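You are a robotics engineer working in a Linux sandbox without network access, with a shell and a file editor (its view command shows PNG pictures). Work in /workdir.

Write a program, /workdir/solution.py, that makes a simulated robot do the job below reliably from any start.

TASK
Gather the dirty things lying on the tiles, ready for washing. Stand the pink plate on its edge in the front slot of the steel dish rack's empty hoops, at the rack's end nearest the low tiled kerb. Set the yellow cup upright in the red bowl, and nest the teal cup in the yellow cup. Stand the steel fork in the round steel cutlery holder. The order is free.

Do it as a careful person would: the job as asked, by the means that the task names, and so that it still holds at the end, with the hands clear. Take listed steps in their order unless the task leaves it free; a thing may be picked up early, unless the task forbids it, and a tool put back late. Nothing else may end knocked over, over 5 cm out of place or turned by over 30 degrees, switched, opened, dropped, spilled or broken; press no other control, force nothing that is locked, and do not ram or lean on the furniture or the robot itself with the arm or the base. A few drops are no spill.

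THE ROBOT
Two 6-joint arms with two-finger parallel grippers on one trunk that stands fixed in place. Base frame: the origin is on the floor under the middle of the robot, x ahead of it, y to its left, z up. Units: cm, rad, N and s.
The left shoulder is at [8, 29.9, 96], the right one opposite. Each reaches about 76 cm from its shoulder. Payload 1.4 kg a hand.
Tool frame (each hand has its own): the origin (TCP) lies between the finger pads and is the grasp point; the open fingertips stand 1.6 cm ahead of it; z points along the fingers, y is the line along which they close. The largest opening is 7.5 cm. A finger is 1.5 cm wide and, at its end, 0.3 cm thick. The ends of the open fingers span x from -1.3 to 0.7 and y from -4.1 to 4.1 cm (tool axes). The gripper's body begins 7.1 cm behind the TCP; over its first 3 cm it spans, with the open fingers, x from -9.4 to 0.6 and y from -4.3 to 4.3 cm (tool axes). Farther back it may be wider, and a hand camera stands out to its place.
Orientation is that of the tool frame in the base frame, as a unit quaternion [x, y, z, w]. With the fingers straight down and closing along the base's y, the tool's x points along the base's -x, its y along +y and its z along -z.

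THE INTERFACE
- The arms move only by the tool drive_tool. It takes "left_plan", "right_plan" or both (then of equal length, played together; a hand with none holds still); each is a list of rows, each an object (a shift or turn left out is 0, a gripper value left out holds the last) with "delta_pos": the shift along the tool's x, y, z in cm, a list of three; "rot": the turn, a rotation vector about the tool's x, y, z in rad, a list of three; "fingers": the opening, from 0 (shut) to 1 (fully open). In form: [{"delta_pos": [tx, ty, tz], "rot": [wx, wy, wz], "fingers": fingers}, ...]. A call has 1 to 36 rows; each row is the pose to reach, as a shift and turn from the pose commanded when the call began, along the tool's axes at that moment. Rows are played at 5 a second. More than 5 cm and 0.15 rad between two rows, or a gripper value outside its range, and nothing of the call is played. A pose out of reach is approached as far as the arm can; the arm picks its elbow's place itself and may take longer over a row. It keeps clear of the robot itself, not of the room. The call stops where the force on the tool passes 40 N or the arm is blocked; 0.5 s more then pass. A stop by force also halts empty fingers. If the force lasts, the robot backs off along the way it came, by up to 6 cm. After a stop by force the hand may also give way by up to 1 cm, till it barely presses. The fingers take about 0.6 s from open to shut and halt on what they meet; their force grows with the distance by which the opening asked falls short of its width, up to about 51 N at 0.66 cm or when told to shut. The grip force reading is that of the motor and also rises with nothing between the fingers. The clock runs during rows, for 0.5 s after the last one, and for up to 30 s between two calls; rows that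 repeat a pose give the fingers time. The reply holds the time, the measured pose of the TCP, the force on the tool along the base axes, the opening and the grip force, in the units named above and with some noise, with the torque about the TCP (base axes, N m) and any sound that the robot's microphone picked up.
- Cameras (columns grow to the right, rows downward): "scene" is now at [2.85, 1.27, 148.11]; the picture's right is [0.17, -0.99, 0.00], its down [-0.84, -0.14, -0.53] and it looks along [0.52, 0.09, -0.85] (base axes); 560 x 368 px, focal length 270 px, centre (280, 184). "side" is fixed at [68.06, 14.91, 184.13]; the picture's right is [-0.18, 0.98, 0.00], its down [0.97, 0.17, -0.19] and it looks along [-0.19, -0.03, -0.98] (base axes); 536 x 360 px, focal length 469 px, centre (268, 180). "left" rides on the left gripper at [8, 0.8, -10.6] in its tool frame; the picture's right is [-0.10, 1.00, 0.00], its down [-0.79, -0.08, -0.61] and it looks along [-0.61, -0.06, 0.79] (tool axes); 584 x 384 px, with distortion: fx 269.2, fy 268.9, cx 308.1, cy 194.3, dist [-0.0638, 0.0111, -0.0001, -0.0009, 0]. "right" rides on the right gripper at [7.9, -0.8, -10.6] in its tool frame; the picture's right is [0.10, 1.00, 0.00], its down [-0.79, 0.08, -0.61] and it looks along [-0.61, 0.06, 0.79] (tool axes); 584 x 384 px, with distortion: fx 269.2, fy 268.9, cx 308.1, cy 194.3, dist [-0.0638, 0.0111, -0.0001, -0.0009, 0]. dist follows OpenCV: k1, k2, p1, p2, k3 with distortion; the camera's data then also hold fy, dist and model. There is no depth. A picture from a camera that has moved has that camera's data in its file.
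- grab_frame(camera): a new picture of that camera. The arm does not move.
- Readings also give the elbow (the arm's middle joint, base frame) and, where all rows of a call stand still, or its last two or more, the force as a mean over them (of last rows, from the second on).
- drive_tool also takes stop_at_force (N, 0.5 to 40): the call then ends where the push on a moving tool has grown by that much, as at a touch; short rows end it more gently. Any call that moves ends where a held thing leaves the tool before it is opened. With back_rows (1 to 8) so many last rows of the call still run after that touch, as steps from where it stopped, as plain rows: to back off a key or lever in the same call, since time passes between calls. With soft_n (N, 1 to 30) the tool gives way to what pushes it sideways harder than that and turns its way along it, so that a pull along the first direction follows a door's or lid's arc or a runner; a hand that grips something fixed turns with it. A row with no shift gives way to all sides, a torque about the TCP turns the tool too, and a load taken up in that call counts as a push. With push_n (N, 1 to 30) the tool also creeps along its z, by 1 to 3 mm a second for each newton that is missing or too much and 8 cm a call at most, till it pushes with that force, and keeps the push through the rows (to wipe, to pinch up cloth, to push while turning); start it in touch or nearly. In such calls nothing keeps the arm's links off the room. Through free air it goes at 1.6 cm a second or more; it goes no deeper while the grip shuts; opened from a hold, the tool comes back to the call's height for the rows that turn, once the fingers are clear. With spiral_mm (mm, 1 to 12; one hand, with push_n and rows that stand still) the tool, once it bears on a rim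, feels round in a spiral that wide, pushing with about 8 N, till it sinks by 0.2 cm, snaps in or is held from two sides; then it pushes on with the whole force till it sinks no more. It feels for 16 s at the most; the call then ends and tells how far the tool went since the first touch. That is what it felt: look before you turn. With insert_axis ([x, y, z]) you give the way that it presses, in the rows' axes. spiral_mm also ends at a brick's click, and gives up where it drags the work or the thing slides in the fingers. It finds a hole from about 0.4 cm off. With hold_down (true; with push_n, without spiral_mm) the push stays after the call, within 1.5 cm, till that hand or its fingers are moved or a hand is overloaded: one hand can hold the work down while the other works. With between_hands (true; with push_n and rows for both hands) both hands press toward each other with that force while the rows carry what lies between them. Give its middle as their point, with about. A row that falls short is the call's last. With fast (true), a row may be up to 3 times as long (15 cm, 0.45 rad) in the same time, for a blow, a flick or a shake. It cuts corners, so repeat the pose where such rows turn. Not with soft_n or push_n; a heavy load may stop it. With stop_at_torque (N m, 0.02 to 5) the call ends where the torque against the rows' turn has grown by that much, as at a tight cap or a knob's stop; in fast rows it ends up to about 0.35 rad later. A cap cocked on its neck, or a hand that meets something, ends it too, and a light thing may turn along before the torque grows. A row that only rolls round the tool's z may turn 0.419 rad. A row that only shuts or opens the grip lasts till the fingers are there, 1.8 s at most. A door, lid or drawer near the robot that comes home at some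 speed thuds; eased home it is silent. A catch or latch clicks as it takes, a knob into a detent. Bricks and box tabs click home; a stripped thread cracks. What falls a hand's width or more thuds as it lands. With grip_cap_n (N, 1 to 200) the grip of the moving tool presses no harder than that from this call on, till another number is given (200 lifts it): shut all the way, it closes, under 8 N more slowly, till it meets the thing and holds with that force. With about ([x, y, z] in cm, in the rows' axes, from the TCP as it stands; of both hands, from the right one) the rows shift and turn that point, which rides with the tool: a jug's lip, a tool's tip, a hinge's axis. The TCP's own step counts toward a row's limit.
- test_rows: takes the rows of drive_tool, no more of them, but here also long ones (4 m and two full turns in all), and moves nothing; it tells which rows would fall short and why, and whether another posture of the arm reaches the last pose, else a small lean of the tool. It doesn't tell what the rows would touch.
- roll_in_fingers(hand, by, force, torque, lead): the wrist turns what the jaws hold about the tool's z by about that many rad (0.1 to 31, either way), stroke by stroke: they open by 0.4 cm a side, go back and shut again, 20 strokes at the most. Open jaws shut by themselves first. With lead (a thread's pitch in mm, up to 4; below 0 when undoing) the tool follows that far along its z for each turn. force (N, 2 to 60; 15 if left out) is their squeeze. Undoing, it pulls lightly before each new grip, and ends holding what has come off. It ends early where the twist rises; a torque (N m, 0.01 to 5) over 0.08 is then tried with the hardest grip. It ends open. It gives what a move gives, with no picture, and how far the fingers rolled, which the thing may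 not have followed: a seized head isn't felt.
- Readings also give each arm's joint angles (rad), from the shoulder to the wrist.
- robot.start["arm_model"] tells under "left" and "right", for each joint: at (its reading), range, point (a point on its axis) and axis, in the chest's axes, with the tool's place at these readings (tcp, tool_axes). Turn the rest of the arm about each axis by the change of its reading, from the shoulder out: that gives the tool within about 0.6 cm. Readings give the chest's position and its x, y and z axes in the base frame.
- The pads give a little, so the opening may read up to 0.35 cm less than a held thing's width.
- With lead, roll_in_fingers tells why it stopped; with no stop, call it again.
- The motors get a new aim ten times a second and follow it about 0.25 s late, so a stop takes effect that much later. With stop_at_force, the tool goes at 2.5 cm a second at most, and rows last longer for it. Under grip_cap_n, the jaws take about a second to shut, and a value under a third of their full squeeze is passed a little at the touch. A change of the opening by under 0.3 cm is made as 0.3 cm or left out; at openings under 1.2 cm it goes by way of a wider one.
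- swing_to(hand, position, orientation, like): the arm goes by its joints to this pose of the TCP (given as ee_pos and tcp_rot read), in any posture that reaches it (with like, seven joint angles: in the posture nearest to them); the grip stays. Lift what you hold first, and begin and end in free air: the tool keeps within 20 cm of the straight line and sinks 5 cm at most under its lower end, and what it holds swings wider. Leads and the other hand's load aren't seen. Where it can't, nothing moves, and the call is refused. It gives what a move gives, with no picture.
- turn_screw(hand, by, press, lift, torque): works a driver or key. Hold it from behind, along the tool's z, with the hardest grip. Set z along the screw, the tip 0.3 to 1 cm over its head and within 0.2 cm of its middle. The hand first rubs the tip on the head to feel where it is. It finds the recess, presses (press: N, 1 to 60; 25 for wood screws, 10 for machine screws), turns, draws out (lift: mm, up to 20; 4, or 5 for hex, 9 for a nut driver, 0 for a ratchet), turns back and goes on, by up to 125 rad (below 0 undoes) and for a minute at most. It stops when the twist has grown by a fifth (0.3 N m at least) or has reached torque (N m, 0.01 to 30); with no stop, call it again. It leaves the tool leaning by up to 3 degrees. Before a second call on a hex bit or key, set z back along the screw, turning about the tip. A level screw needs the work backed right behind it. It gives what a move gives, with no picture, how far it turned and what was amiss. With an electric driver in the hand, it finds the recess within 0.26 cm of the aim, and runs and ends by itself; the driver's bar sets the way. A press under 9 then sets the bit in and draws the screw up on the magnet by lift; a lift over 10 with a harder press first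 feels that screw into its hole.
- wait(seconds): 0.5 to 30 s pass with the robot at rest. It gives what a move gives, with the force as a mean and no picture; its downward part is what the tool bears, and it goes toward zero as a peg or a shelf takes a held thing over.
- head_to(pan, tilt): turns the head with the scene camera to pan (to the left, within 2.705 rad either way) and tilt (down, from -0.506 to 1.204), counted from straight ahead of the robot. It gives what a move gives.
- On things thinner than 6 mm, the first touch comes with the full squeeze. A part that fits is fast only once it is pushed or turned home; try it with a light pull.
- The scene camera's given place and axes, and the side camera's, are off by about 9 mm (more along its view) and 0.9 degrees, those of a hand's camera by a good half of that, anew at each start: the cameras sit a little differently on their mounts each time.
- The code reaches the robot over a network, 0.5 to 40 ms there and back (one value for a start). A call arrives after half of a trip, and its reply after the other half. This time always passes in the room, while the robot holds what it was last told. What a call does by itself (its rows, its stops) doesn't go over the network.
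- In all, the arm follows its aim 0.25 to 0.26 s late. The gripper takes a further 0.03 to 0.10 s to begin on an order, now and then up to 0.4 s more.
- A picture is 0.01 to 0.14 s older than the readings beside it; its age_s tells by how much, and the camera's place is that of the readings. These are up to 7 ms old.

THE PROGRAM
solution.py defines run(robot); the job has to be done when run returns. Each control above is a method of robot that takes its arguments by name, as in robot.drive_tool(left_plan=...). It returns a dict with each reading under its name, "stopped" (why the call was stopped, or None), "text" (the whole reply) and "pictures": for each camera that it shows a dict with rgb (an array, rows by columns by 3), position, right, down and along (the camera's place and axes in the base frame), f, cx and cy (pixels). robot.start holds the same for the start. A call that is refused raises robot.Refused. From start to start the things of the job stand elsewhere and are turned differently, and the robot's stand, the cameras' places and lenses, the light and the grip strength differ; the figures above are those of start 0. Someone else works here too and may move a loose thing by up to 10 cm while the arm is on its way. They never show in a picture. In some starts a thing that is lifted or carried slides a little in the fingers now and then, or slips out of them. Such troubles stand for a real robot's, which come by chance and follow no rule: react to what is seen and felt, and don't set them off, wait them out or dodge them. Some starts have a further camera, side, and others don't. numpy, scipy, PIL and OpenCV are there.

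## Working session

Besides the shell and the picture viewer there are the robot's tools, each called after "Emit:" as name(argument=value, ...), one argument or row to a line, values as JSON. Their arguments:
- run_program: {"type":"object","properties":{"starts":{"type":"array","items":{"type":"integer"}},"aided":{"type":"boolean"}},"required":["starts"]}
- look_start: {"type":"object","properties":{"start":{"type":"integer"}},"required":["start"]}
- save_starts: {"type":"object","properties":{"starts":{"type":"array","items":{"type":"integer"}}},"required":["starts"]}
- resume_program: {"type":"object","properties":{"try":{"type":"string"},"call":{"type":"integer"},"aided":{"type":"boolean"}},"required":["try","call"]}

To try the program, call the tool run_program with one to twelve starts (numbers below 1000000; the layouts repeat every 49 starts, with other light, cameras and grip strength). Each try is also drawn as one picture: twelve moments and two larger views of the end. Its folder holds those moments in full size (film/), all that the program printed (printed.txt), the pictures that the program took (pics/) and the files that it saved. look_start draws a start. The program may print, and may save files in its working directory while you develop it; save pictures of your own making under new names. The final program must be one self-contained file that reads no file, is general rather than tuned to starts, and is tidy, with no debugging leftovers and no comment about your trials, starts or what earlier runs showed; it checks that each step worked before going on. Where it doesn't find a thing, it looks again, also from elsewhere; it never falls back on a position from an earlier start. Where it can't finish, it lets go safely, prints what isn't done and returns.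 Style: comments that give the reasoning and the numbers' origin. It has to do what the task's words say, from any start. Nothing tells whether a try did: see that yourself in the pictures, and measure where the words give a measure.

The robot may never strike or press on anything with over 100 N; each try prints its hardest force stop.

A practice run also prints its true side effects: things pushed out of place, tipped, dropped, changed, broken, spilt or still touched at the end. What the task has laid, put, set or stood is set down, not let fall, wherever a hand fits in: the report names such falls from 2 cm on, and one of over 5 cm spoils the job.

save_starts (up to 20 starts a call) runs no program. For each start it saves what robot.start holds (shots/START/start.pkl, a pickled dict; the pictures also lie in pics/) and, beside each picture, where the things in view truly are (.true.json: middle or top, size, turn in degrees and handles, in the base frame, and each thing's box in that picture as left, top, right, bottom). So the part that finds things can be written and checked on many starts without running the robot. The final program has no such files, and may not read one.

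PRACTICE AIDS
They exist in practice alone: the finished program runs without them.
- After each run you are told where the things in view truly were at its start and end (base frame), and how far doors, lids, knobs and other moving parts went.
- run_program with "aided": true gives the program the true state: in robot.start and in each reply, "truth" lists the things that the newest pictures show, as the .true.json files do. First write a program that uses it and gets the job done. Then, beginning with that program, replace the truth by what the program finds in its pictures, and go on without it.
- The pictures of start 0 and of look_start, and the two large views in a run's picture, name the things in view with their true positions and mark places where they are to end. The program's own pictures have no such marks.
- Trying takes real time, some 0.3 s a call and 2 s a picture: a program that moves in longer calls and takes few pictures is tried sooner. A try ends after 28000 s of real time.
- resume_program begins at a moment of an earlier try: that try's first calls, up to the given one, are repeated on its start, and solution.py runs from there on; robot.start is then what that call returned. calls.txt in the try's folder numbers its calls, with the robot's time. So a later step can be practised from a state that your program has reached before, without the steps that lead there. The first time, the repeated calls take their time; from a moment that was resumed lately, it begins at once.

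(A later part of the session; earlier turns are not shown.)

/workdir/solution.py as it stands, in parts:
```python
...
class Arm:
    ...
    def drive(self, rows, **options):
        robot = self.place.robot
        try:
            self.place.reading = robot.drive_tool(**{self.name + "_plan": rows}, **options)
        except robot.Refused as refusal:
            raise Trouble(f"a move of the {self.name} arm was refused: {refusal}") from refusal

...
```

Emit:
run_program(
  starts=[714230,337421,871228,539957,399676,886003,981694,933038,286381,474676,490042,490040],
)

```text
start 714230: the program ran to its end; ended at 238 s after 133 calls; force stops 0; side effects: none; picture: runs/083_start714230/film.png
truly, at the start (base frame, cm): pink plate middle [51.8, 13.0, 76.7], turned 86.0 degrees; left front plate slot top [79.2, 7.8, 84.5], turned -93.0 degrees; yellow cup middle [53.9, -4.0, 79.0], turned -93.0 degrees; dirty bowl top [28.9, 18.6, 76.0], turned 11.0 degrees; teal cup middle [34.7, 1.8, 79.0], turned 168.0 degrees; dirty cup top [53.9, -4.0, 75.6], turned -93.0 degrees; fork middle [27.2, -22.8, 76.1], turned 106.0 degrees; spoon holder top [46.9, -27.7, 75.4], turned -174.0 degrees; red bowl middle [28.9, 18.6, 78.2], turned 11.0 degrees; steel spoon holder middle [46.9, -27.7, 80.8], turned -174.0 degrees
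truly, at the end (base frame, cm): pink plate middle [80.4, 7.5, 94.4], turned -114.0 degrees; left front plate slot top [79.2, 7.8, 84.5], turned -93.0 degrees; yellow cup middle [28.6, 19.6, 80.0], turned -85.0 degrees; dirty bowl top [28.9, 18.6, 76.0], turned 11.0 degrees; teal cup middle [28.6, 19.6, 84.5], turned -137.0 degrees; dirty cup top [28.6, 19.6, 76.6], turned -85.0 degrees; fork middle [48.7, -28.3, 83.3], turned 159.0 degrees; spoon holder top [46.9, -27.7, 75.4], turned -174.0 degrees; big wash pot middle [39.7, -52.8, 81.3], turned -106.0 degrees; steel wok turner middle [48.8, -49.6, 85.1], turned -161.0 degrees; steel spoon holder middle [46.9, -27.7, 80.8], turned -174.0 degrees; red bowl middle [28.9, 18.6, 78.2], turned 11.0 degrees
All four things are in their places.

start 337421: the program ran to its end; ended at 288 s after 148 calls; force stops 0; side effects: none; picture: runs/083_start337421/film.png
truly, at the start (base frame, cm): pink plate middle [51.5, 11.7, 76.7], turned 3.0 degrees; left front plate slot top [77.9, 2.8, 84.5], turned -92.0 degrees; yellow cup middle [52.9, -9.5, 79.0], turned -92.0 degrees; dirty bowl top [27.0, 10.1, 76.0], turned 162.0 degrees; teal cup middle [42.3, -8.9, 79.0], turned 110.0 degrees; dirty cup top [52.9, -9.5, 75.6], turned -92.0 degrees; fork middle [23.3, -18.7, 76.1], turned 66.0 degrees; spoon holder top [46.5, -21.2, 75.4], turned -92.0 degrees; red bowl middle [27.0, 10.1, 78.2], turned 162.0 degrees; steel spoon holder middle [46.5, -21.2, 80.8], turned -92.0 degrees
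truly, at the end (base frame, cm): pink plate middle [79.2, 2.6, 94.4], turned -91.0 degrees; left front plate slot top [77.9, 2.8, 84.5], turned -92.0 degrees; yellow cup middle [27.0, 10.8, 80.0], turned -16.0 degrees; dirty bowl top [27.0, 10.1, 76.0], turned 162.0 degrees; teal cup middle [27.0, 10.8, 84.5], turned -145.0 degrees; dirty cup top [27.0, 10.8, 76.6], turned -16.0 degrees; fork middle [48.3, -21.5, 83.3], turned 174.0 degrees; spoon holder top [46.5, -21.2, 75.4], turned -92.0 degrees; big wash pot middle [39.7, -58.6, 81.3], turned -105.0 degrees; steel wok turner middle [48.7, -55.1, 85.1], turned -160.0 degrees
All four things are in their places.

start 871228: the program ran to its end; ended at 201 s after 121 calls; force stops 0; side effects: none; picture: runs/083_start871228/film.png
truly, at the start (base frame, cm): pink plate middle [50.8, 20.1, 76.7], turned -96.0 degrees; left front plate slot top [79.5, 10.4, 84.5], turned -96.0 degrees; yellow cup middle [53.7, -0.3, 79.0], turned -96.0 degrees; dirty bowl top [28.4, 16.5, 76.0], turned -19.0 degrees; teal cup middle [43.4, 2.6, 79.0], turned -124.0 degrees; dirty cup top [53.7, -0.3, 75.6], turned -96.0 degrees; fork middle [27.7, -5.7, 76.1], turned 137.0 degrees; spoon holder top [45.8, -13.7, 75.4], turned 22.0 degrees; steel wok turner middle [46.5, -45.6, 85.1], turned -163.0 degrees; steel spoon holder middle [45.8, -13.7, 80.8], turned 22.0 degrees; big wash pot middle [37.3, -48.5, 81.3], turned -109.0 degrees; blue scouring sponge middle [60.4, -19.0, 75.9]; small white bowl middle [76.7, -15.1, 92.6], turned 5.0 degrees; red bowl middle [28.4, 16.5, 78.2], turned -19.0 degrees; mint green pan middle [75.5, -14.3, 88.8], turned 147.0 degrees; blue bowl middle [81.8, -26.2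, 94.7], turned -20.0 degrees
truly, at the end (base frame, cm): pink plate middle [79.8, 9.8, 95.1], turned 79.0 degrees; left front plate slot top [79.5, 10.4, 84.5], turned -96.0 degrees; yellow cup middle [29.4, 17.4, 80.0], turned 1.0 degrees; dirty bowl top [28.4, 16.5, 76.0], turned -19.0 degrees; teal cup middle [29.4, 17.4, 84.9], turned -95.0 degrees; dirty cup top [29.4, 17.4, 76.6], turned 1.0 degrees; fork middle [46.8, -12.2, 83.3], turned -124.0 degrees; spoon holder top [45.7, -13.7, 75.4], turned 22.0 degrees; big wash pot middle [37.3, -48.5, 81.3], turned -109.0 degrees; steel wok turner middle [46.5, -45.6, 85.1], turned -163.0 degrees; steel spoon holder middle [45.7, -13.7, 80.8], turned 22.0 degrees; white soap tub middle [34.1, -77.7, 107.6], turned 12.0 degrees; red bowl middle [28.4, 16.5, 78.2], turned -19.0 degrees
All four things are in their places.

start 539957: the program ran to its end; ended at 264 s after 134 calls; force stops 0; side effects: none; picture: runs/083_start539957/film.png
truly, at the start (base frame, cm): pink plate middle [50.0, 16.2, 76.7], turned -89.0 degrees; left front plate slot top [81.0, 11.8, 84.5], turned -88.0 degrees; yellow cup middle [56.9, -2.4, 79.0], turned -88.0 degrees; dirty bowl top [29.2, 18.9, 76.0], turned 92.0 degrees; teal cup middle [43.4, -1.2, 79.0], turned -60.0 degrees; dirty cup top [56.9, -2.4, 75.6], turned -88.0 degrees; fork middle [36.3, -22.7, 76.1], turned 69.0 degrees; spoon holder top [51.1, -16.3, 75.4], turned 20.0 degrees; red bowl middle [29.2, 18.9, 78.2], turned 92.0 degrees; steel spoon holder middle [51.1, -16.3, 80.8], turned 20.0 degrees
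truly, at the end (base frame, cm): pink plate middle [82.2, 11.6, 94.4], turned 85.0 degrees; left front plate slot top [81.0, 11.8, 84.5], turned -88.0 degrees; yellow cup middle [29.1, 20.1, 80.0], turned 2.0 degrees; dirty bowl top [29.2, 18.9, 76.0], turned 92.0 degrees; teal cup middle [29.1, 20.1, 84.9], turned -57.0 degrees; dirty cup top [29.1, 20.1, 76.6], turned 2.0 degrees; fork middle [52.9, -16.3, 83.3], turned -176.0 degrees; spoon holder top [51.1, -16.3, 75.4], turned 20.0 degrees; big wash pot middle [47.5, -52.4, 81.3], turned -101.0 degrees; red bowl middle [29.2, 18.9, 78.2], turned 92.0 degrees; steel wok turner middle [56.2, -48.2, 85.1], turned -155.0 degrees
truly, parts that move: blue tap lever turns from 0 (shut) to 90 (open) degrees: 0 at the start, 0 to 0 on the way, 0 at the end
yellow cup: the yellow cup is not where it was
All four things are in their places.

start 399676: the program ran to its end; ended at 199 s after 129 calls; force stops 0; side effects: none; picture: runs/083_start399676/film.png
truly, at the start (base frame, cm): pink plate middle [55.1, 21.2, 76.7], turned 164.0 degrees; left front plate slot top [80.7, 12.3, 84.5], turned -95.0 degrees; yellow cup middle [55.2, 1.2, 79.0], turned -95.0 degrees; dirty bowl top [31.1, 23.1, 76.0], turned 0.0 degrees; teal cup middle [42.3, 1.6, 79.0], turned 63.0 degrees; dirty cup top [55.2, 1.2, 75.6], turned -95.0 degrees; fork middle [27.7, -9.3, 76.1], turned -80.0 degrees; spoon holder top [48.2, -10.3, 75.4], turned -95.0 degrees; big wash pot middle [39.7, -47.3, 81.3], turned -108.0 degrees; steel wok turner middle [48.9, -44.2, 85.1], turned -162.0 degrees; steel spoon holder middle [48.2, -10.3, 80.8], turned -95.0 degrees; red bowl middle [31.1, 23.1, 78.2], turned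 0.0 degrees; blue scouring sponge middle [62.3, -17.4, 75.9]
truly, at the end (base frame, cm): pink plate middle [81.9, 12.0, 94.5], turned -73.0 degrees; left front plate slot top [80.7, 12.3, 84.5], turned -95.0 degrees; yellow cup middle [32.0, 23.4, 80.0], turned -147.0 degrees; dirty bowl top [31.1, 23.1, 76.0], turned 0.0 degrees; teal cup middle [32.0, 23.4, 84.9], turned 101.0 degrees; dirty cup top [32.0, 23.4, 76.6], turned -147.0 degrees; fork middle [50.1, -10.2, 83.3], turned 177.0 degrees; spoon holder top [48.2, -10.3, 75.4], turned -95.0 degrees; big wash pot middle [39.7, -47.3, 81.3], turned -108.0 degrees; steel wok turner middle [48.9, -44.2, 85.1], turned -162.0 degrees; red bowl middle [31.1, 23.1, 78.2], turned 0.0 degrees; steel spoon holder middle [48.2, -10.3, 80.8], turned -95.0 degrees
All four things are in their places.

start 886003: the program ran to its end; ended at 319 s after 168 calls; force stops 0; side effects: none; picture: runs/083_start886003/film.png
truly, at the start (base frame, cm): pink plate middle [53.7, -37.0, 76.7], turned 146.0 degrees; yellow cup middle [41.7, -53.1, 79.0], turned -132.0 degrees; dirty bowl top [39.7, -16.6, 76.0], turned 62.0 degrees; teal cup middle [23.5, -50.9, 79.0], turned 147.0 degrees; dirty cup top [41.7, -53.1, 75.6], turned -132.0 degrees; fork middle [9.2, -46.7, 76.1], turned -121.0 degrees; spoon holder top [22.4, -66.5, 75.4], turned 140.0 degrees; red bowl middle [39.7, -16.6, 78.2], turned 62.0 degrees; steel spoon holder middle [22.4, -66.5, 80.8], turned 140.0 degrees
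truly, at the end (base frame, cm): pink plate middle [69.5, -60.8, 94.4], turned -121.0 degrees; left front plate slot top [68.7, -59.9, 84.5], turned -132.0 degrees; yellow cup middle [40.1, -16.4, 80.0], turned -143.0 degrees; dirty bowl top [39.7, -16.6, 76.0], turned 62.0 degrees; teal cup middle [40.1, -16.4, 84.9], turned -107.0 degrees; dirty cup top [40.1, -16.4, 76.6], turned -143.0 degrees; fork middle [23.9, -67.7, 83.3], turned 134.0 degrees; spoon holder top [22.5, -66.6, 75.4], turned 140.0 degrees; steel spoon holder middle [22.5, -66.6, 80.8], turned 140.0 degrees; steel wok turner middle [9.0, -85.2, 85.1], turned 160.0 degrees; blue scouring sponge middle [35.9, -72.2, 75.9]; big wash pot middle [-0.1, -82.1, 81.3], turned -145.0 degrees
truly, parts that move: blue tap lever turns from 0 (shut) to 90 (open) degrees: 0 at the start, 0 to 0 on the way, 0 at the end
pink plate: the pink plate is not where it was
fork: the right arm was stopped: stopped in row 5 (right hand): the held thing left the tool; the commanded pose is now the measured one
All four things are in their places.

start 981694: the program ran to its end; ended at 241 s after 136 calls; force stops 0; side effects: none; picture: runs/083_start981694/film.png
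truly, at the start (base frame, cm): pink plate middle [54.7, 26.1, 76.7], turned 164.0 degrees; left front plate slot top [82.3, 18.2, 84.5], turned -93.0 degrees; yellow cup middle [57.1, 6.2, 79.0], turned -93.0 degrees; dirty bowl top [31.1, 23.8, 76.0], turned 177.0 degrees; teal cup middle [45.2, 7.8, 79.0], turned -93.0 degrees; dirty cup top [57.1, 6.2, 75.6], turned -93.0 degrees; fork middle [33.2, -5.1, 76.1], turned 102.0 degrees; spoon holder top [52.1, -4.3, 75.4], turned 2.0 degrees; steel wok turner middle [52.4, -39.4, 85.1], turned -160.0 degrees; big wash pot middle [43.4, -42.8, 81.3], turned -106.0 degrees; steel spoon holder middle [52.1, -4.3, 80.8], turned 2.0 degrees; blue scouring sponge middle [64.9, -12.1, 75.9]; red bowl middle [31.1, 23.8, 78.2], turned 177.0 degrees
truly, at the end (base frame, cm): pink plate middle [83.5, 18.0, 94.4], turned 38.0 degrees; left front plate slot top [82.3, 18.2, 84.5], turned -93.0 degrees; yellow cup middle [31.4, 23.8, 80.0], turned -155.0 degrees; dirty bowl top [31.0, 23.8, 76.0], turned 177.0 degrees; teal cup middle [31.4, 23.8, 84.7], turned -57.0 degrees; dirty cup top [31.4, 23.8, 76.6], turned -155.0 degrees; fork middle [53.6, -3.2, 83.3], turned -143.0 degrees; spoon holder top [52.1, -4.2, 75.4], turned 2.0 degrees; big wash pot middle [43.4, -42.8, 81.3], turned -106.0 degrees; steel wok turner middle [52.4, -39.4, 85.1], turned -160.0 degrees; red bowl middle [31.0, 23.8, 78.2], turned 177.0 degrees; steel spoon holder middle [52.1, -4.2, 80.8], turned 2.0 degrees
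All four things are in their places.

start 933038: the program ran to its end; ended at 296 s after 151 calls; force stops 0; side effects: none; picture: runs/083_start933038/film.png
truly, at the start (base frame, cm): pink plate middle [48.3, 28.0, 76.7], turned -141.0 degrees; left front plate slot top [72.9, 40.9, 84.5], turned -48.0 degrees; yellow cup middle [58.1, 13.0, 79.0], turned -104.0 degrees; dirty bowl top [26.5, 17.1, 76.0], turned 145.0 degrees; teal cup middle [56.5, -2.4, 79.0], turned 143.0 degrees; dirty cup top [58.1, 13.0, 75.6], turned -104.0 degrees; fork middle [49.6, -13.1, 76.1], turned -51.0 degrees; spoon holder top [66.8, 1.8, 75.4], turned -48.0 degrees; red bowl middle [26.5, 17.1, 78.2], turned 145.0 degrees; plaster chip middle [31.3, 80.1, 75.1], turned 22.0 degrees; steel spoon holder middle [66.8, 1.8, 80.8], turned -48.0 degrees
truly, at the end (base frame, cm): pink plate middle [73.9, 41.6, 94.4], turned 142.0 degrees; left front plate slot top [72.9, 40.9, 84.5], turned -48.0 degrees; yellow cup middle [26.8, 16.9, 80.0], turned -178.0 degrees; dirty bowl top [26.5, 17.1, 76.0], turned 145.0 degrees; teal cup middle [26.8, 16.9, 84.5], turned 156.0 degrees; dirty cup top [26.8, 16.9, 76.6], turned -178.0 degrees; fork middle [68.5, 2.5, 83.3], turned -161.0 degrees; spoon holder top [66.8, 1.7, 75.4], turned -47.0 degrees; red bowl middle [26.5, 17.1, 78.2], turned 145.0 degrees
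teal cup: the teal cup is not where it was
All four things are in their places.

start 286381: the program ran to its end; ended at 308 s after 168 calls; force stops 0; side effects: none; picture: runs/083_start286381/film.png
truly, at the start (base frame, cm): pink plate middle [52.6, 30.0, 76.7], turned -84.0 degrees; left front plate slot top [82.6, 26.3, 84.5], turned -84.0 degrees; yellow cup middle [53.9, 12.6, 79.0], turned -33.0 degrees; dirty bowl top [33.0, 25.0, 76.0], turned -84.0 degrees; teal cup middle [43.0, 10.7, 79.0], turned 13.0 degrees; dirty cup top [53.9, 12.6, 75.6], turned -33.0 degrees; fork middle [30.5, -1.2, 76.1], turned 79.0 degrees; spoon holder top [55.9, 0.1, 75.4], turned -170.0 degrees; big wash pot middle [53.4, -39.9, 81.3], turned -97.0 degrees; steel wok turner middle [61.8, -35.2, 85.1], turned -152.0 degrees; red bowl middle [33.0, 25.0, 78.2], turned -84.0 degrees; steel spoon holder middle [55.9, 0.1, 80.8], turned -170.0 degrees
truly, at the end (base frame, cm): pink plate middle [83.8, 26.1, 94.5], turned 117.0 degrees; left front plate slot top [82.6, 26.3, 84.5], turned -84.0 degrees; yellow cup middle [33.2, 25.2, 80.0], turned -132.0 degrees; dirty bowl top [33.0, 25.0, 76.0], turned -84.0 degrees; teal cup middle [33.2, 25.2, 84.5], turned 49.0 degrees; dirty cup top [33.2, 25.2, 76.6], turned -132.0 degrees; fork middle [57.7, -0.4, 83.3], turned 166.0 degrees; spoon holder top [55.9, 0.1, 75.4], turned -170.0 degrees; red bowl middle [33.0, 25.0, 78.2], turned -84.0 degrees
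teal cup: the teal cup is not where it was
pink plate: the plate does not go down between the hoops
All four things are in their places.

start 474676: the program ran to its end; ended at 268 s after 148 calls; force stops 0; side effects: none; picture: runs/083_start474676/film.png
truly, at the start (base frame, cm): pink plate middle [49.6, 22.7, 76.7], turned 36.0 degrees; left front plate slot top [76.1, 34.3, 84.5], turned -52.0 degrees; yellow cup middle [65.0, 8.7, 79.0], turned -52.0 degrees; dirty bowl top [32.0, 8.5, 76.0], turned -38.0 degrees; teal cup middle [52.1, -2.5, 79.0], turned -35.0 degrees; dirty cup top [65.0, 8.7, 75.6], turned -52.0 degrees; fork middle [51.1, -13.6, 76.1], turned -54.0 degrees; spoon holder top [72.9, -11.6, 75.4], turned -163.0 degrees; steel spoon holder middle [72.9, -11.6, 80.8], turned -163.0 degrees; red bowl middle [32.0, 8.5, 78.2], turned -38.0 degrees; plaster chip middle [36.8, 75.8, 75.1], turned 18.0 degrees
truly, at the end (base frame, cm): pink plate middle [77.2, 34.9, 94.4], turned -41.0 degrees; left front plate slot top [76.1, 34.3, 84.5], turned -52.0 degrees; yellow cup middle [31.5, 8.4, 80.0], turned 151.0 degrees; dirty bowl top [32.0, 8.5, 76.0], turned -38.0 degrees; teal cup middle [31.5, 8.4, 84.5], turned -29.0 degrees; dirty cup top [31.5, 8.4, 76.6], turned 151.0 degrees; fork middle [74.7, -11.1, 83.3], turned -168.0 degrees; spoon holder top [73.0, -11.6, 75.4], turned -163.0 degrees
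truly, parts that move: blue tap lever turns from 0 (shut) to 90 (open) degrees: 0 at the start, 0 to 0 on the way, 0 at the end
All four things are in their places.

start 490042: the program ran to its end; ended at 218 s after 124 calls; force stops 0; side effects: none; picture: runs/083_start490042/film.png
truly, at the start (base frame, cm): pink plate middle [48.7, 21.1, 76.7], turned -88.0 degrees; left front plate slot top [78.5, 15.6, 84.5], turned -88.0 degrees; yellow cup middle [54.5, 1.4, 79.0], turned -88.0 degrees; dirty bowl top [26.8, 21.6, 76.0], turned 13.0 degrees; teal cup middle [42.3, 3.6, 79.0], turned -109.0 degrees; dirty cup top [54.5, 1.4, 75.6], turned -88.0 degrees; fork middle [25.5, -2.5, 76.1], turned -61.0 degrees; spoon holder top [49.0, -10.9, 75.4], turned -88.0 degrees; steel wok turner middle [53.9, -44.5, 85.1], turned -155.0 degrees; big wash pot middle [45.1, -48.7, 81.3], turned -101.0 degrees; steel spoon holder middle [49.0, -10.9, 80.8], turned -88.0 degrees; red bowl middle [26.8, 21.6, 78.2], turned 13.0 degrees; blue scouring sponge middle [63.9, -16.2, 75.9]; small white bowl middle [79.4, -10.0, 92.6], turned 13.0 degrees
truly, at the end (base frame, cm): pink plate middle [79.8, 15.4, 94.5], turned 83.0 degrees; left front plate slot top [78.5, 15.5, 84.5], turned -88.0 degrees; yellow cup middle [27.2, 22.0, 80.0], turned 29.0 degrees; dirty bowl top [26.8, 21.6, 76.0], turned 13.0 degrees; teal cup middle [27.2, 22.0, 84.5], turned -22.0 degrees; dirty cup top [27.2, 22.0, 76.6], turned 29.0 degrees; fork middle [50.4, -12.0, 83.3], turned 143.0 degrees; spoon holder top [49.0, -10.9, 75.4], turned -88.0 degrees; red bowl middle [26.8, 21.6, 78.2], turned 13.0 degrees; big wash pot middle [45.1, -48.7, 81.3], turned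 -101.0 degrees; steel wok turner middle [53.9, -44.5, 85.1], turned -155.0 degrees
truly, parts that move: blue tap lever turns from 0 (shut) to 90 (open) degrees: 0 at the start, 0 to 0 on the way, 0 at the end
All four things are in their places.

start 490040: the program ran to its end; ended at 243 s after 135 calls; force stops 0; side effects: none; picture: runs/083_start490040/film.png
truly, at the start (base frame, cm): pink plate middle [54.5, 15.2, 76.7], turned -82.0 degrees; left front plate slot top [80.3, 9.5, 84.5], turned -90.0 degrees; yellow cup middle [55.6, -3.6, 79.0], turned -90.0 degrees; dirty bowl top [29.9, 15.8, 76.0], turned -93.0 degrees; teal cup middle [43.6, -2.5, 79.0], turned -90.0 degrees; dirty cup top [55.6, -3.6, 75.6], turned -90.0 degrees; fork middle [30.8, -11.9, 76.1], turned -131.0 degrees; spoon holder top [49.4, -16.3, 75.4], turned 73.0 degrees; steel spoon holder middle [49.4, -16.3, 80.8], turned 73.0 degrees; steel wok turner middle [52.9, -49.3, 85.1], turned -158.0 degrees; big wash pot middle [44.0, -53.1, 81.3], turned -103.0 degrees; blue scouring sponge middle [64.2, -21.6, 75.9]; red bowl middle [29.9, 15.8, 78.2], turned -93.0 degrees; small white bowl middle [80.0, -16.1, 92.6], turned 11.0 degrees; mint green pan middle [78.8, -15.4, 88.8], turned 152.0 degrees
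truly, at the end (base frame, cm): pink plate middle [81.5, 9.3, 94.4], turned 149.0 degrees; left front plate slot top [80.3, 9.5, 84.5], turned -90.0 degrees; yellow cup middle [30.4, 16.5, 80.0], turned -32.0 degrees; dirty bowl top [29.9, 15.8, 76.0], turned -93.0 degrees; teal cup middle [30.4, 16.5, 84.8], turned -80.0 degrees; dirty cup top [30.4, 16.5, 76.6], turned -32.0 degrees; fork middle [51.2, -16.5, 83.3], turned 177.0 degrees; spoon holder top [49.4, -16.3, 75.4], turned 73.0 degrees; big wash pot middle [44.0, -53.1, 81.3], turned -103.0 degrees; steel wok turner middle [52.9, -49.3, 85.1], turned -158.0 degrees; white soap tub middle [43.6, -82.5, 107.6], turned 18.0 degrees
All four things are in their places.
```

```bash
cd /workdir && cp solution.py solution_v83.py && rm -rf src_v83 && cp -r src src_v83; ls runs/083_start286381/pics/*.png | xargs -n1 basename | tr '\n' ' '; sed -n 66,150p runs/083_start286381/calls.txt | sed 's/ drive_tool//; s/ s//' | tr '\n' ';'; cd dev; OMP_NUM_THREADS=1 timeout 400 python t_replay.py 083_start286381 | tail -1; ls ../runs/083_start286381/film
```

```text
000_left.png 000_right.png 000_scene.png 000_side.png 006_scene.png 010_left.png 013_left.png 015_left.png 024_left.png 037_scene.png 040_left.png 043_scene.png 047_left.png 053_left.png 061_left.png 074_scene.png 076_left.png 079_left.png 081_left.png 084_left.png 091_left.png 104_left.png 111_left.png 132_scene.png 134_left.png 138_left.png 145_left.png 167_scene.png 170_left.png 179_scene.png 190_scene.png 193_right.png 195_right.png 197_right.png 66 128.7;67 130.7;68 131.8;69 133.3;70 140.1;71 140.1 grab_frame;72 141.3;73 143.0;74 143.8;75 144.7;76 145.7;77 147.4;78 148.6;79 149.3;80 150.1;81 153.5;82 154.7;83 154.7 grab_frame;84 156.9;85 157.6;86 158.4;87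 159.1;88 159.9;89 159.9 grab_frame;90 160.9;91 161.6;92 163.6;93 164.3;94 165.1;95 165.8;96 167.8;97 168.7;98 169.7;99 176.1;100 177.8;101 179.0;102 180.1;103 181.7;104 182.6;105 184.4;106 187.5;107 187.6 grab_frame;108 192.6;109 192.7 grab_frame;110 199.3;111 203.0;112 203.0 grab_frame;113 204.4;114 206.4;115 207.5;116 209.1;117 216.0;118 216.1 grab_frame;119 217.6;120 218.5;121 220.3;122 221.5;123 222.3;124 224.0;125 224.8;126 226.2;127 227.4;128 228.5;129 230.3;130 232.0;131 233.6;132 235.1;133 235.9;134 237.6;135 238.6;136 244.8;137 245.9;138 246.0 grab_frame;139 252.9;140 254.5;141 254.5 grab_frame;142 256.3;143 257.0;144 257.8;145 259.4;146 261.5;147 263.0;148 267.7;149 267.7 grab_frame;150 269.1;083_start286381 22 [('010l', 14, 0, 2.0), ('013l', 15, 0, 0.4), ('015l', 2, 0, 0.0), ('024l', 12, 0, 0.1), ('040l', 22, 0, 0.0), ('047l', 17, 0, 0.0), ('053l', 16, 0, 0.1), ('061l', 17, 0, 0.0), ('076l', 24, 0, 0.0), ('079l', 23, 0, 0.0), ('081l', 27, 0, 0.1), ('084l', 0, 0, 0.0), ('091l', 12, 0, 0.0), ('104l', 13, 0, 0.0), ('111l', 16, 0, 0.0), ('134l', 17, 0, 0.0), ('138l', 0, 0, 0.0), ('145l', 11, 0, 0.0), ('170l', 11, 0, 0.0), ('193r', 20, 0, 1.6), ('195r', 22, 0, 0.1), ('197r', 25, 0, 0.2)]
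00_0s.png
01_24s.png
02_41s.png
03_59s.png
04_81s.png
05_107s.png
06_121s.png
07_157s.png
08_188s.png
09_245s.png
10_268s.png
11_308s.png
```

```bash
cd /workdir && python - <<'E'
import cv2,numpy as np
D='runs/083_start286381/'
ims=[cv2.imread(D+p) for p in ('pics/091_left.png','pics/104_left.png','pics/111_left.png','pics/145_left.png','film/07_157s.png','pics/190_scene.png')]
ims=[cv2.resize(i,(584,384)) for i in ims]
cv2.imwrite('/tmp/m0.png',np.vstack([np.hstack(ims[:3]),np.hstack(ims[3:])]))
E
```

```text
(no output)
```

View /tmp/m0.png

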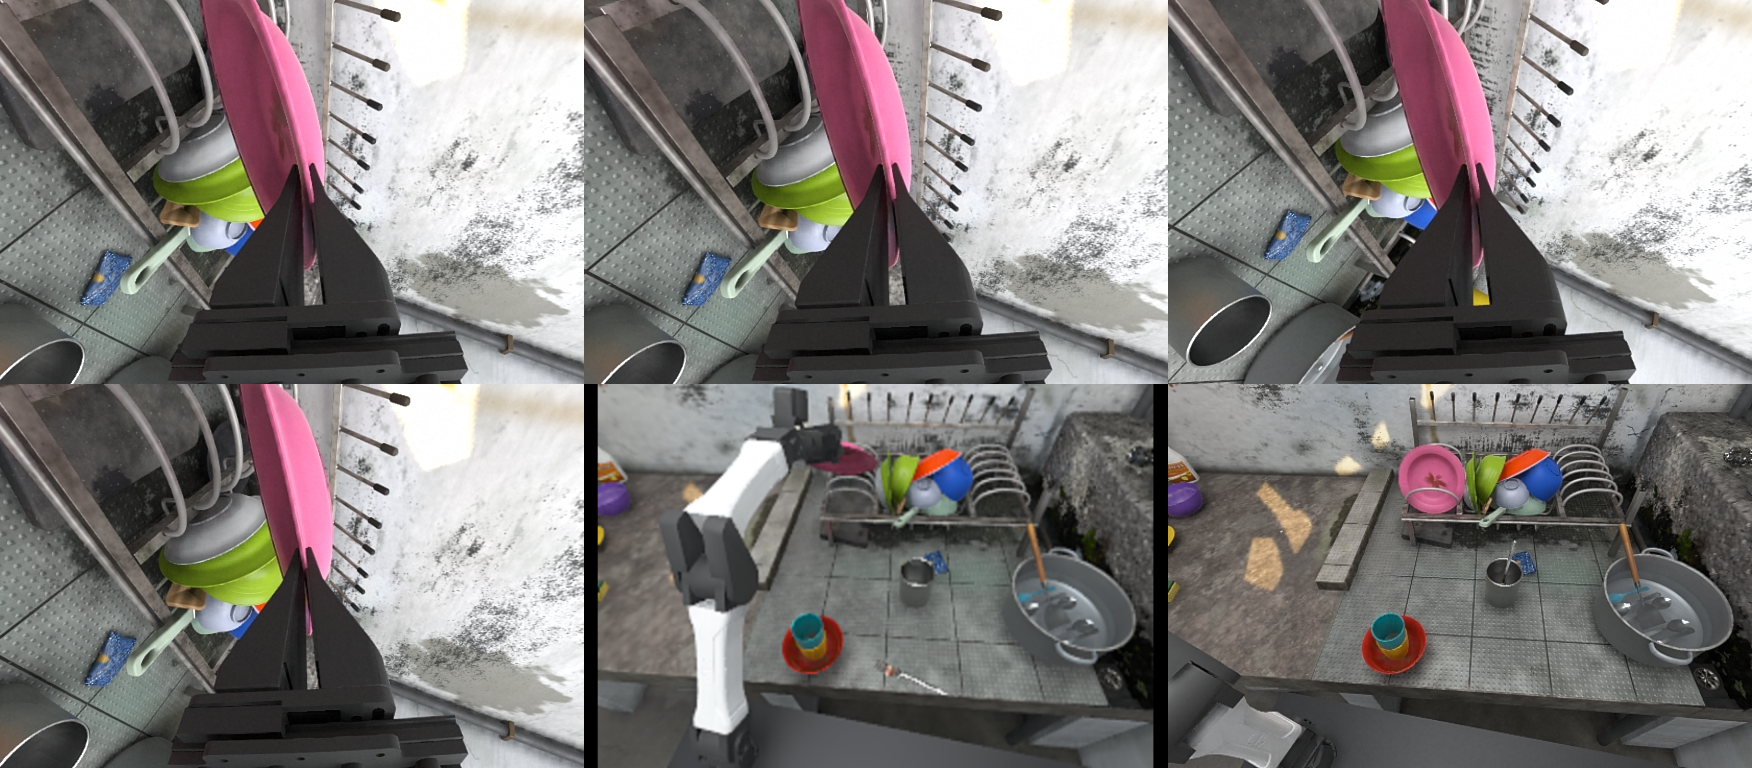

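Emit:
run_program(
  starts=[211543,706101,123909,63705,572480,915320,304637,77534,717951,62133,858366,531092],
)

```text
start 211543: the program ran to its end; ended at 227 s after 122 calls; force stops 0; side effects: none; picture: runs/084_start211543/film.png
truly, at the start (base frame, cm): pink plate middle [52.2, 35.1, 76.7], turned 42.0 degrees; left front plate slot top [75.1, 49.8, 84.5], turned -46.0 degrees; yellow cup middle [63.6, 19.1, 79.0], turned -31.0 degrees; dirty bowl top [28.0, 23.0, 76.0], turned 132.0 degrees; teal cup middle [54.1, 11.8, 79.0], turned -121.0 degrees; dirty cup top [63.6, 19.1, 75.6], turned -31.0 degrees; fork middle [42.6, 7.0, 76.1], turned -45.0 degrees; spoon holder top [70.6, 10.4, 75.4], turned -46.0 degrees; red bowl middle [28.0, 23.0, 78.2], turned 132.0 degrees
truly, at the end (base frame, cm): pink plate middle [75.7, 49.7, 95.2], turned -51.0 degrees; left front plate slot top [75.1, 49.8, 84.5], turned -46.0 degrees; yellow cup middle [27.7, 23.8, 80.0], turned -134.0 degrees; dirty bowl top [28.0, 23.0, 76.0], turned 132.0 degrees; teal cup middle [27.7, 23.8, 84.5], turned -108.0 degrees; dirty cup top [27.7, 23.8, 76.6], turned -134.0 degrees; fork middle [72.4, 9.7, 83.3], turned 162.0 degrees; spoon holder top [70.6, 10.4, 75.4], turned -47.0 degrees; red bowl middle [28.0, 23.0, 78.2], turned 132.0 degrees
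All four things are in their places.

start 706101: the program ran to its end; ended at 195 s after 107 calls; force stops 0; side effects: none; picture: runs/084_start706101/film.png
truly, at the start (base frame, cm): pink plate middle [50.5, 29.2, 76.7], turned -88.0 degrees; left front plate slot top [80.3, 23.8, 84.5], turned -88.0 degrees; yellow cup middle [53.5, 9.2, 79.0], turned 4.0 degrees; dirty bowl top [29.1, 28.6, 76.0], turned -168.0 degrees; teal cup middle [40.6, 12.5, 79.0], turned 178.0 degrees; dirty cup top [53.5, 9.2, 75.6], turned 4.0 degrees; fork middle [32.2, -5.3, 76.1], turned -155.0 degrees; spoon holder top [51.2, -5.0, 75.4], turned -168.0 degrees; big wash pot middle [47.2, -40.6, 81.3], turned -101.0 degrees; steel wok turner middle [55.9, -36.4, 85.1], turned -155.0 degrees; steel spoon holder middle [51.2, -5.0, 80.8], turned -168.0 degrees; red bowl middle [29.1, 28.6, 78.2], turned -168.0 degrees; blue scouring sponge middle [65.8, -8.1, 75.9]
truly, at the end (base frame, cm): pink plate middle [81.5, 23.6, 94.4], turned 71.0 degrees; left front plate slot top [80.3, 23.8, 84.5], turned -88.0 degrees; yellow cup middle [29.1, 28.5, 80.0], turned -71.0 degrees; dirty bowl top [29.1, 28.6, 76.0], turned -168.0 degrees; teal cup middle [29.1, 28.5, 84.5], turned -122.0 degrees; dirty cup top [29.1, 28.5, 76.6], turned -71.0 degrees; fork middle [53.0, -5.3, 83.3], turned 163.0 degrees; spoon holder top [51.2, -4.9, 75.4], turned -168.0 degrees; red bowl middle [29.1, 28.6, 78.2], turned -168.0 degrees; white soap tub middle [48.2, -69.9, 107.6], turned 20.0 degrees; big wash pot middle [47.2, -40.6, 81.3], turned -101.0 degrees
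All four things are in their places.

start 123909: the program ran to its end; ended at 234 s after 114 calls; force stops 0; side effects: none; picture: runs/084_start123909/film.png
truly, at the start (base frame, cm): pink plate middle [51.5, 26.9, 76.7], turned 37.0 degrees; left front plate slot top [74.7, 38.4, 84.5], turned -50.0 degrees; yellow cup middle [60.1, 9.1, 79.0], turned 123.0 degrees; dirty bowl top [31.2, 10.6, 76.0], turned 49.0 degrees; teal cup middle [54.2, -2.1, 79.0], turned -127.0 degrees; dirty cup top [60.1, 9.1, 75.6], turned 123.0 degrees; fork middle [47.9, -12.8, 76.1], turned -61.0 degrees; spoon holder top [67.7, 0.9, 75.4], turned -59.0 degrees; steel spoon holder middle [67.7, 0.9, 80.8], turned -59.0 degrees; red bowl middle [31.2, 10.6, 78.2], turned 49.0 degrees; plaster chip middle [34.5, 79.0, 75.1], turned 20.0 degrees
truly, at the end (base frame, cm): pink plate middle [75.3, 38.3, 95.2], turned -57.0 degrees; left front plate slot top [74.7, 38.4, 84.5], turned -50.0 degrees; yellow cup middle [31.1, 10.4, 80.0], turned 70.0 degrees; dirty bowl top [31.2, 10.6, 76.0], turned 49.0 degrees; teal cup middle [31.1, 10.4, 84.5], turned -110.0 degrees; dirty cup top [31.1, 10.4, 76.6], turned 70.0 degrees; fork middle [69.5, 1.5, 83.3], turned -164.0 degrees; spoon holder top [67.7, 0.9, 75.4], turned -59.0 degrees; sponge middle [-4.7, 78.8, 76.6]
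yellow cup: the yellow cup is not where it was
All four things are in their places.

start 63705: the program ran to its end; ended at 231 s after 126 calls; force stops 0; side effects: none; picture: runs/084_start63705/film.png
truly, at the start (base frame, cm): pink plate middle [44.3, 49.1, 76.7], turned -43.0 degrees; left front plate slot top [69.5, 66.0, 84.5], turned -43.0 degrees; yellow cup middle [62.2, 39.0, 79.0], turned -43.0 degrees; dirty bowl top [32.1, 30.7, 76.0], turned -141.0 degrees; teal cup middle [51.6, 33.8, 79.0], turned -136.0 degrees; dirty cup top [62.2, 39.0, 75.6], turned -43.0 degrees; fork middle [54.0, 12.1, 76.1], turned -97.0 degrees; spoon holder top [67.6, 25.3, 75.4], turned -10.0 degrees; red bowl middle [32.1, 30.7, 78.2], turned -141.0 degrees
truly, at the end (base frame, cm): pink plate middle [70.4, 66.8, 94.4], turned 161.0 degrees; left front plate slot top [69.5, 66.0, 84.5], turned -43.0 degrees; yellow cup middle [32.1, 31.5, 80.0], turned 30.0 degrees; dirty bowl top [32.1, 30.7, 76.0], turned -141.0 degrees; teal cup middle [32.1, 31.5, 84.5], turned -124.0 degrees; dirty cup top [32.1, 31.5, 76.6], turned 30.0 degrees; fork middle [69.5, 25.7, 83.3], turned -175.0 degrees; spoon holder top [67.6, 25.4, 75.4], turned -10.0 degrees; red bowl middle [32.1, 30.7, 78.2], turned -141.0 degrees
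All four things are in their places.

start 572480: the program ran to its end; ended at 255 s after 139 calls; force stops 0; side effects: none; picture: runs/084_start572480/film.png
truly, at the start (base frame, cm): pink plate middle [49.6, 22.7, 76.7], turned 36.0 degrees; left front plate slot top [76.1, 34.3, 84.5], turned -52.0 degrees; yellow cup middle [65.0, 8.7, 79.0], turned -52.0 degrees; dirty bowl top [32.0, 8.5, 76.0], turned -38.0 degrees; teal cup middle [52.1, -2.5, 79.0], turned -35.0 degrees; dirty cup top [65.0, 8.7, 75.6], turned -52.0 degrees; fork middle [51.1, -13.6, 76.1], turned -54.0 degrees; spoon holder top [72.9, -11.6, 75.4], turned -163.0 degrees; steel spoon holder middle [72.9, -11.6, 80.8], turned -163.0 degrees; red bowl middle [32.0, 8.5, 78.2], turned -38.0 degrees; plaster chip middle [36.8, 75.8, 75.1], turned 18.0 degrees
truly, at the end (base frame, cm): pink plate middle [76.7, 34.1, 95.1], turned -58.0 degrees; left front plate slot top [76.1, 34.3, 84.5], turned -52.0 degrees; yellow cup middle [31.8, 8.2, 80.0], turned 143.0 degrees; dirty bowl top [32.0, 8.5, 76.0], turned -38.0 degrees; teal cup middle [31.8, 8.2, 84.9], turned -19.0 degrees; dirty cup top [31.8, 8.2, 76.6], turned 143.0 degrees; fork middle [74.6, -11.1, 83.3], turned -166.0 degrees; spoon holder top [72.9, -11.6, 75.4], turned -163.0 degrees
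truly, parts that move: blue tap lever turns from 0 (shut) to 90 (open) degrees: 0 at the start, 0 to 0 on the way, 0 at the end
pink plate: the pink plate is not where it was
All four things are in their places.

start 915320: the program ran to its end; ended at 247 s after 137 calls; force stops 0; side effects: none; picture: runs/084_start915320/film.png
truly, at the start (base frame, cm): pink plate middle [45.9, 31.4, 76.7], turned -47.0 degrees; left front plate slot top [72.2, 46.6, 84.5], turned -47.0 degrees; yellow cup middle [63.2, 20.2, 79.0], turned -47.0 degrees; dirty bowl top [27.0, 19.3, 76.0], turned -37.0 degrees; teal cup middle [53.2, 13.5, 79.0], turned -90.0 degrees; dirty cup top [63.2, 20.2, 75.6], turned -47.0 degrees; fork middle [55.3, -11.5, 76.1], turned 115.0 degrees; spoon holder top [69.0, 5.0, 75.4], turned -97.0 degrees; red bowl middle [27.0, 19.3, 78.2], turned -37.0 degrees
truly, at the end (base frame, cm): pink plate middle [72.8, 46.5, 95.1], turned -54.0 degrees; left front plate slot top [72.2, 46.6, 84.5], turned -47.0 degrees; yellow cup middle [27.3, 19.8, 80.0], turned -130.0 degrees; dirty bowl top [27.0, 19.3, 76.0], turned -37.0 degrees; teal cup middle [27.3, 19.7, 85.0], turned -89.0 degrees; dirty cup top [27.3, 19.8, 76.6], turned -130.0 degrees; fork middle [70.7, 4.4, 83.3], turned 162.0 degrees; spoon holder top [69.0, 5.1, 75.4], turned -98.0 degrees; red bowl middle [27.0, 19.3, 78.2], turned -37.0 degrees
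All four things are in their places.

start 304637: the program ran to its end; ended at 202 s after 112 calls; force stops 0; side effects: none; picture: runs/084_start304637/film.png
truly, at the start (base frame, cm): pink plate middle [53.2, 0.9, 76.7], turned 104.0 degrees; left front plate slot top [78.6, -5.4, 84.5], turned -88.0 degrees; yellow cup middle [54.7, -19.7, 79.0], turned -88.0 degrees; dirty bowl top [28.6, -7.2, 76.0], turned -95.0 degrees; teal cup middle [39.3, -22.3, 79.0], turned 7.0 degrees; dirty cup top [54.7, -19.7, 75.6], turned -88.0 degrees; fork middle [28.8, -36.6, 76.1], turned 110.0 degrees; spoon holder top [49.2, -32.0, 75.4], turned -88.0 degrees; steel spoon holder middle [49.2, -32.0, 80.8], turned -88.0 degrees; red bowl middle [28.6, -7.2, 78.2], turned -95.0 degrees
truly, at the end (base frame, cm): pink plate middle [79.9, -5.5, 94.4], turned -29.0 degrees; left front plate slot top [78.6, -5.4, 84.5], turned -88.0 degrees; yellow cup middle [28.9, -7.0, 80.0], turned -101.0 degrees; dirty bowl top [28.6, -7.2, 76.0], turned -95.0 degrees; teal cup middle [28.9, -7.0, 84.9], turned -83.0 degrees; dirty cup top [28.9, -7.0, 76.6], turned -101.0 degrees; fork middle [50.8, -33.1, 83.3], turned 141.0 degrees; spoon holder top [49.3, -32.0, 75.4], turned -88.0 degrees; blue tap lever middle [36.6, -81.1, 120.2], turned to 0.0 degrees (shut 0.0, open 90.0); big wash pot middle [45.5, -69.8, 81.3], turned -101.0 degrees
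truly, parts that move: blue tap lever turns from 0 (shut) to 90 (open) degrees: 0 at the start, 0 to 0 on the way, 0 at the end
All four things are in their places.

start 77534: the program ran to its end; ended at 259 s after 141 calls; force stops 0; side effects: none; picture: runs/084_start77534/film.png
truly, at the start (base frame, cm): pink plate middle [51.0, 40.8, 76.7], turned -100.0 degrees; left front plate slot top [78.7, 35.5, 84.5], turned -86.0 degrees; yellow cup middle [55.1, 20.6, 79.0], turned -86.0 degrees; dirty bowl top [28.4, 34.3, 76.0], turned 7.0 degrees; teal cup middle [33.8, 15.1, 79.0], turned 102.0 degrees; dirty cup top [55.1, 20.6, 75.6], turned -86.0 degrees; fork middle [24.5, 13.0, 76.1], turned 83.0 degrees; spoon holder top [49.9, 8.2, 75.4], turned -86.0 degrees; big wash pot middle [47.3, -29.7, 81.3], turned -99.0 degrees; red bowl middle [28.4, 34.3, 78.2], turned 7.0 degrees; steel wok turner middle [55.8, -25.3, 85.1], turned -154.0 degrees; blue tap lever middle [38.6, -41.2, 120.2], turned to 0.0 degrees (shut 0.0, open 90.0); steel spoon holder middle [49.9, 8.2, 80.8], turned -86.0 degrees
truly, at the end (base frame, cm): pink plate middle [79.9, 35.3, 94.5], turned 103.0 degrees; left front plate slot top [78.7, 35.5, 84.5], turned -86.0 degrees; yellow cup middle [28.8, 34.2, 80.0], turned -160.0 degrees; dirty bowl top [28.3, 34.3, 76.0], turned 6.0 degrees; teal cup middle [28.8, 34.2, 84.5], turned 148.0 degrees; dirty cup top [28.8, 34.2, 76.6], turned -160.0 degrees; fork middle [50.9, 6.6, 83.3], turned 123.0 degrees; spoon holder top [50.0, 8.2, 75.4], turned -86.0 degrees; big wash pot middle [47.3, -29.7, 81.3], turned -99.0 degrees; steel wok turner middle [55.8, -25.3, 85.1], turned -154.0 degrees; red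 bowl middle [28.3, 34.3, 78.2], turned 6.0 degrees; blue tap lever middle [38.6, -41.2, 120.2], turned to 0.0 degrees (shut 0.0, open 90.0)
truly, parts that move: blue tap lever turns from 0 (shut) to 90 (open) degrees: 0 at the start, 0 to 0 on the way, 0 at the end
fork: the left arm was stopped: stopped in row 4 (left hand): the held thing left the tool; the commanded pose is now the measured one
All four things are in their places.

start 717951: the program ran to its end; ended at 257 s after 131 calls; force stops 0; side effects: none; picture: runs/084_start717951/film.png
truly, at the start (base frame, cm): pink plate middle [46.5, 23.5, 76.7], turned -85.0 degrees; left front plate slot top [76.5, 19.4, 84.5], turned -85.0 degrees; yellow cup middle [50.1, 5.5, 79.0], turned 1.0 degrees; dirty bowl top [26.9, 18.8, 76.0], turned -85.0 degrees; teal cup middle [39.3, 2.7, 79.0], turned 68.0 degrees; dirty cup top [50.1, 5.5, 75.6], turned 1.0 degrees; fork middle [28.1, -10.9, 76.1], turned 103.0 degrees; spoon holder top [48.3, -9.7, 75.4], turned 17.0 degrees; big wash pot middle [46.4, -46.4, 81.3], turned -98.0 degrees; steel wok turner middle [54.9, -41.8, 85.1], turned -152.0 degrees; steel spoon holder middle [48.3, -9.7, 80.8], turned 17.0 degrees; blue scouring sponge middle [63.5, -13.0, 75.9]; red bowl middle [26.9, 18.8, 78.2], turned -85.0 degrees; blue tap lever middle [38.0, -58.0, 120.2], turned to 0.0 degrees (shut 0.0, open 90.0)
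truly, at the end (base frame, cm): pink plate middle [77.8, 19.4, 94.4], turned 120.0 degrees; left front plate slot top [76.5, 19.4, 84.5], turned -85.0 degrees; yellow cup middle [27.2, 19.3, 80.0], turned -58.0 degrees; dirty bowl top [26.9, 18.8, 76.0], turned -85.0 degrees; teal cup middle [27.2, 19.3, 84.5], turned 96.0 degrees; dirty cup top [27.2, 19.3, 76.6], turned -58.0 degrees; fork middle [49.0, -8.0, 83.3], turned -115.0 degrees; spoon holder top [48.3, -9.7, 75.4], turned 17.0 degrees; big wash pot middle [46.4, -46.4, 81.3], turned -98.0 degrees; red bowl middle [26.9, 18.8, 78.2], turned -85.0 degrees; steel wok turner middle [54.9, -41.8, 85.1], turned -152.0 degrees
truly, parts that move: blue tap lever turns from 0 (shut) to 90 (open) degrees: 0 at the start, 0 to 0 on the way, 0 at the end
All four things are in their places.

start 62133: the program ran to its end; ended at 239 s after 123 calls; force stops 0; side effects: none; picture: runs/084_start62133/film.png
truly, at the start (base frame, cm): pink plate middle [49.1, 15.3, 76.7], turned -1.0 degrees; left front plate slot top [75.4, 11.5, 84.5], turned -86.0 degrees; yellow cup middle [49.0, -10.8, 79.0], turned -73.0 degrees; dirty bowl top [24.5, 21.1, 76.0], turned 96.0 degrees; teal cup middle [38.6, -5.5, 79.0], turned 5.0 degrees; dirty cup top [49.0, -10.8, 75.6], turned -73.0 degrees; fork middle [24.9, -14.4, 76.1], turned 134.0 degrees; spoon holder top [47.0, -23.2, 75.4], turned 1.0 degrees; steel spoon holder middle [47.0, -23.2, 80.8], turned 1.0 degrees; red bowl middle [24.5, 21.1, 78.2], turned 96.0 degrees; steel wok turner middle [53.0, -49.5, 85.1], turned -153.0 degrees; big wash pot middle [44.5, -53.9, 81.3], turned -99.0 degrees; blue scouring sponge middle [62.0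, -20.8, 75.9]; small white bowl middle [77.3, -14.0, 92.6], turned 15.0 degrees; mint green pan middle [76.0, -13.5, 88.8], turned 157.0 degrees
truly, at the end (base frame, cm): pink plate middle [76.7, 11.4, 94.6], turned 110.0 degrees; left front plate slot top [75.4, 11.5, 84.5], turned -86.0 degrees; yellow cup middle [25.0, 21.6, 80.0], turned 44.0 degrees; dirty bowl top [24.5, 21.1, 76.0], turned 96.0 degrees; teal cup middle [25.0, 21.6, 84.5], turned 96.0 degrees; dirty cup top [25.0, 21.6, 76.6], turned 44.0 degrees; fork middle [48.3, -21.8, 83.3], turned -133.0 degrees; spoon holder top [47.1, -23.2, 75.4], turned 1.0 degrees; red bowl middle [24.5, 21.1, 78.2], turned 96.0 degrees; big wash pot middle [44.5, -53.9, 81.3], turned -99.0 degrees; steel wok turner middle [53.0, -49.5, 85.1], turned -153.0 degrees
All four things are in their places.

start 858366: the program ran to its end; ended at 229 s after 113 calls; force stops 0; side effects: none; picture: runs/084_start858366/film.png
truly, at the start (base frame, cm): pink plate middle [51.7, 30.9, 76.7], turned -77.0 degrees; left front plate slot top [82.4, 25.2, 84.5], turned -85.0 degrees; yellow cup middle [59.0, 9.9, 79.0], turned -85.0 degrees; dirty bowl top [30.9, 27.8, 76.0], turned 93.0 degrees; teal cup middle [47.8, 8.1, 79.0], turned -74.0 degrees; dirty cup top [59.0, 9.9, 75.6], turned -85.0 degrees; fork middle [32.4, 4.1, 76.1], turned -26.0 degrees; spoon holder top [54.2, -7.7, 75.4], turned -39.0 degrees; big wash pot middle [51.9, -40.4, 81.3], turned -98.0 degrees; steel wok turner middle [60.4, -35.9, 85.1], turned -153.0 degrees; steel spoon holder middle [54.2, -7.7, 80.8], turned -39.0 degrees; red bowl middle [30.9, 27.8, 78.2], turned 93.0 degrees; blue tap lever middle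 [43.4, -52.1, 120.2], turned to 0.0 degrees (shut 0.0, open 90.0)
truly, at the end (base frame, cm): pink plate middle [83.6, 25.1, 94.4], turned 120.0 degrees; left front plate slot top [82.4, 25.2, 84.5], turned -85.0 degrees; yellow cup middle [31.0, 28.3, 80.0], turned -145.0 degrees; dirty bowl top [30.9, 27.8, 76.0], turned 93.0 degrees; teal cup middle [31.0, 28.3, 84.5], turned -43.0 degrees; dirty cup top [31.0, 28.3, 76.6], turned -145.0 degrees; fork middle [55.9, -7.0, 83.3], turned -156.0 degrees; spoon holder top [54.2, -7.7, 75.4], turned -39.0 degrees; red bowl middle [30.9, 27.8, 78.2], turned 93.0 degrees; big wash pot middle [51.9, -40.4, 81.3], turned -98.0 degrees; white soap tub middle [54.1, -69.7, 107.6], turned 23.0 degrees
truly, parts that move: blue tap lever turns from 0 (shut) to 90 (open) degrees: 0 at the start, 0 to 0 on the way, 0 at the end
yellow cup: the left arm cannot reach
fork: the fork is not where it was
All four things are in their places.

start 531092: the program ran to its end; ended at 230 s after 124 calls; force stops 0; side effects: none; picture: runs/084_start531092/film.png
truly, at the start (base frame, cm): pink plate middle [50.9, 25.9, 76.7], turned 17.0 degrees; left front plate slot top [78.3, 22.4, 84.5], turned -84.0 degrees; yellow cup middle [55.2, 6.7, 79.0], turned -84.0 degrees; dirty bowl top [28.0, 17.1, 76.0], turned -166.0 degrees; teal cup middle [38.6, 0.6, 79.0], turned -67.0 degrees; dirty cup top [55.2, 6.7, 75.6], turned -84.0 degrees; fork middle [30.6, -13.3, 76.1], turned -147.0 degrees; spoon holder top [52.4, -11.3, 75.4], turned 90.0 degrees; big wash pot middle [49.1, -43.8, 81.3], turned -97.0 degrees; steel wok turner middle [57.5, -39.1, 85.1], turned -152.0 degrees; steel spoon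 holder middle [52.4, -11.3, 80.8], turned 90.0 degrees; red bowl middle [28.0, 17.1, 78.2], turned -166.0 degrees; blue scouring sponge middle [65.7, -10.3, 75.9]
truly, at the end (base frame, cm): pink plate middle [79.5, 22.3, 94.4], turned -104.0 degrees; left front plate slot top [78.3, 22.4, 84.5], turned -84.0 degrees; yellow cup middle [28.4, 17.8, 80.0], turned 40.0 degrees; dirty bowl top [28.0, 17.1, 76.0], turned -166.0 degrees; teal cup middle [28.4, 17.8, 85.0], turned -25.0 degrees; dirty cup top [28.4, 17.8, 76.6], turned 40.0 degrees; fork middle [54.1, -11.8, 83.3], turned 159.0 degrees; spoon holder top [52.4, -11.3, 75.4], turned 89.0 degrees; big wash pot middle [49.1, -43.8, 81.3], turned -97.0 degrees; red bowl middle [28.0, 17.1, 78.2], turned -166.0 degrees; white soap tub middle [51.8, -73.1, 107.6], turned 24.0 degrees
yellow cup: the yellow cup is not where it was
All four things are in their places.
```

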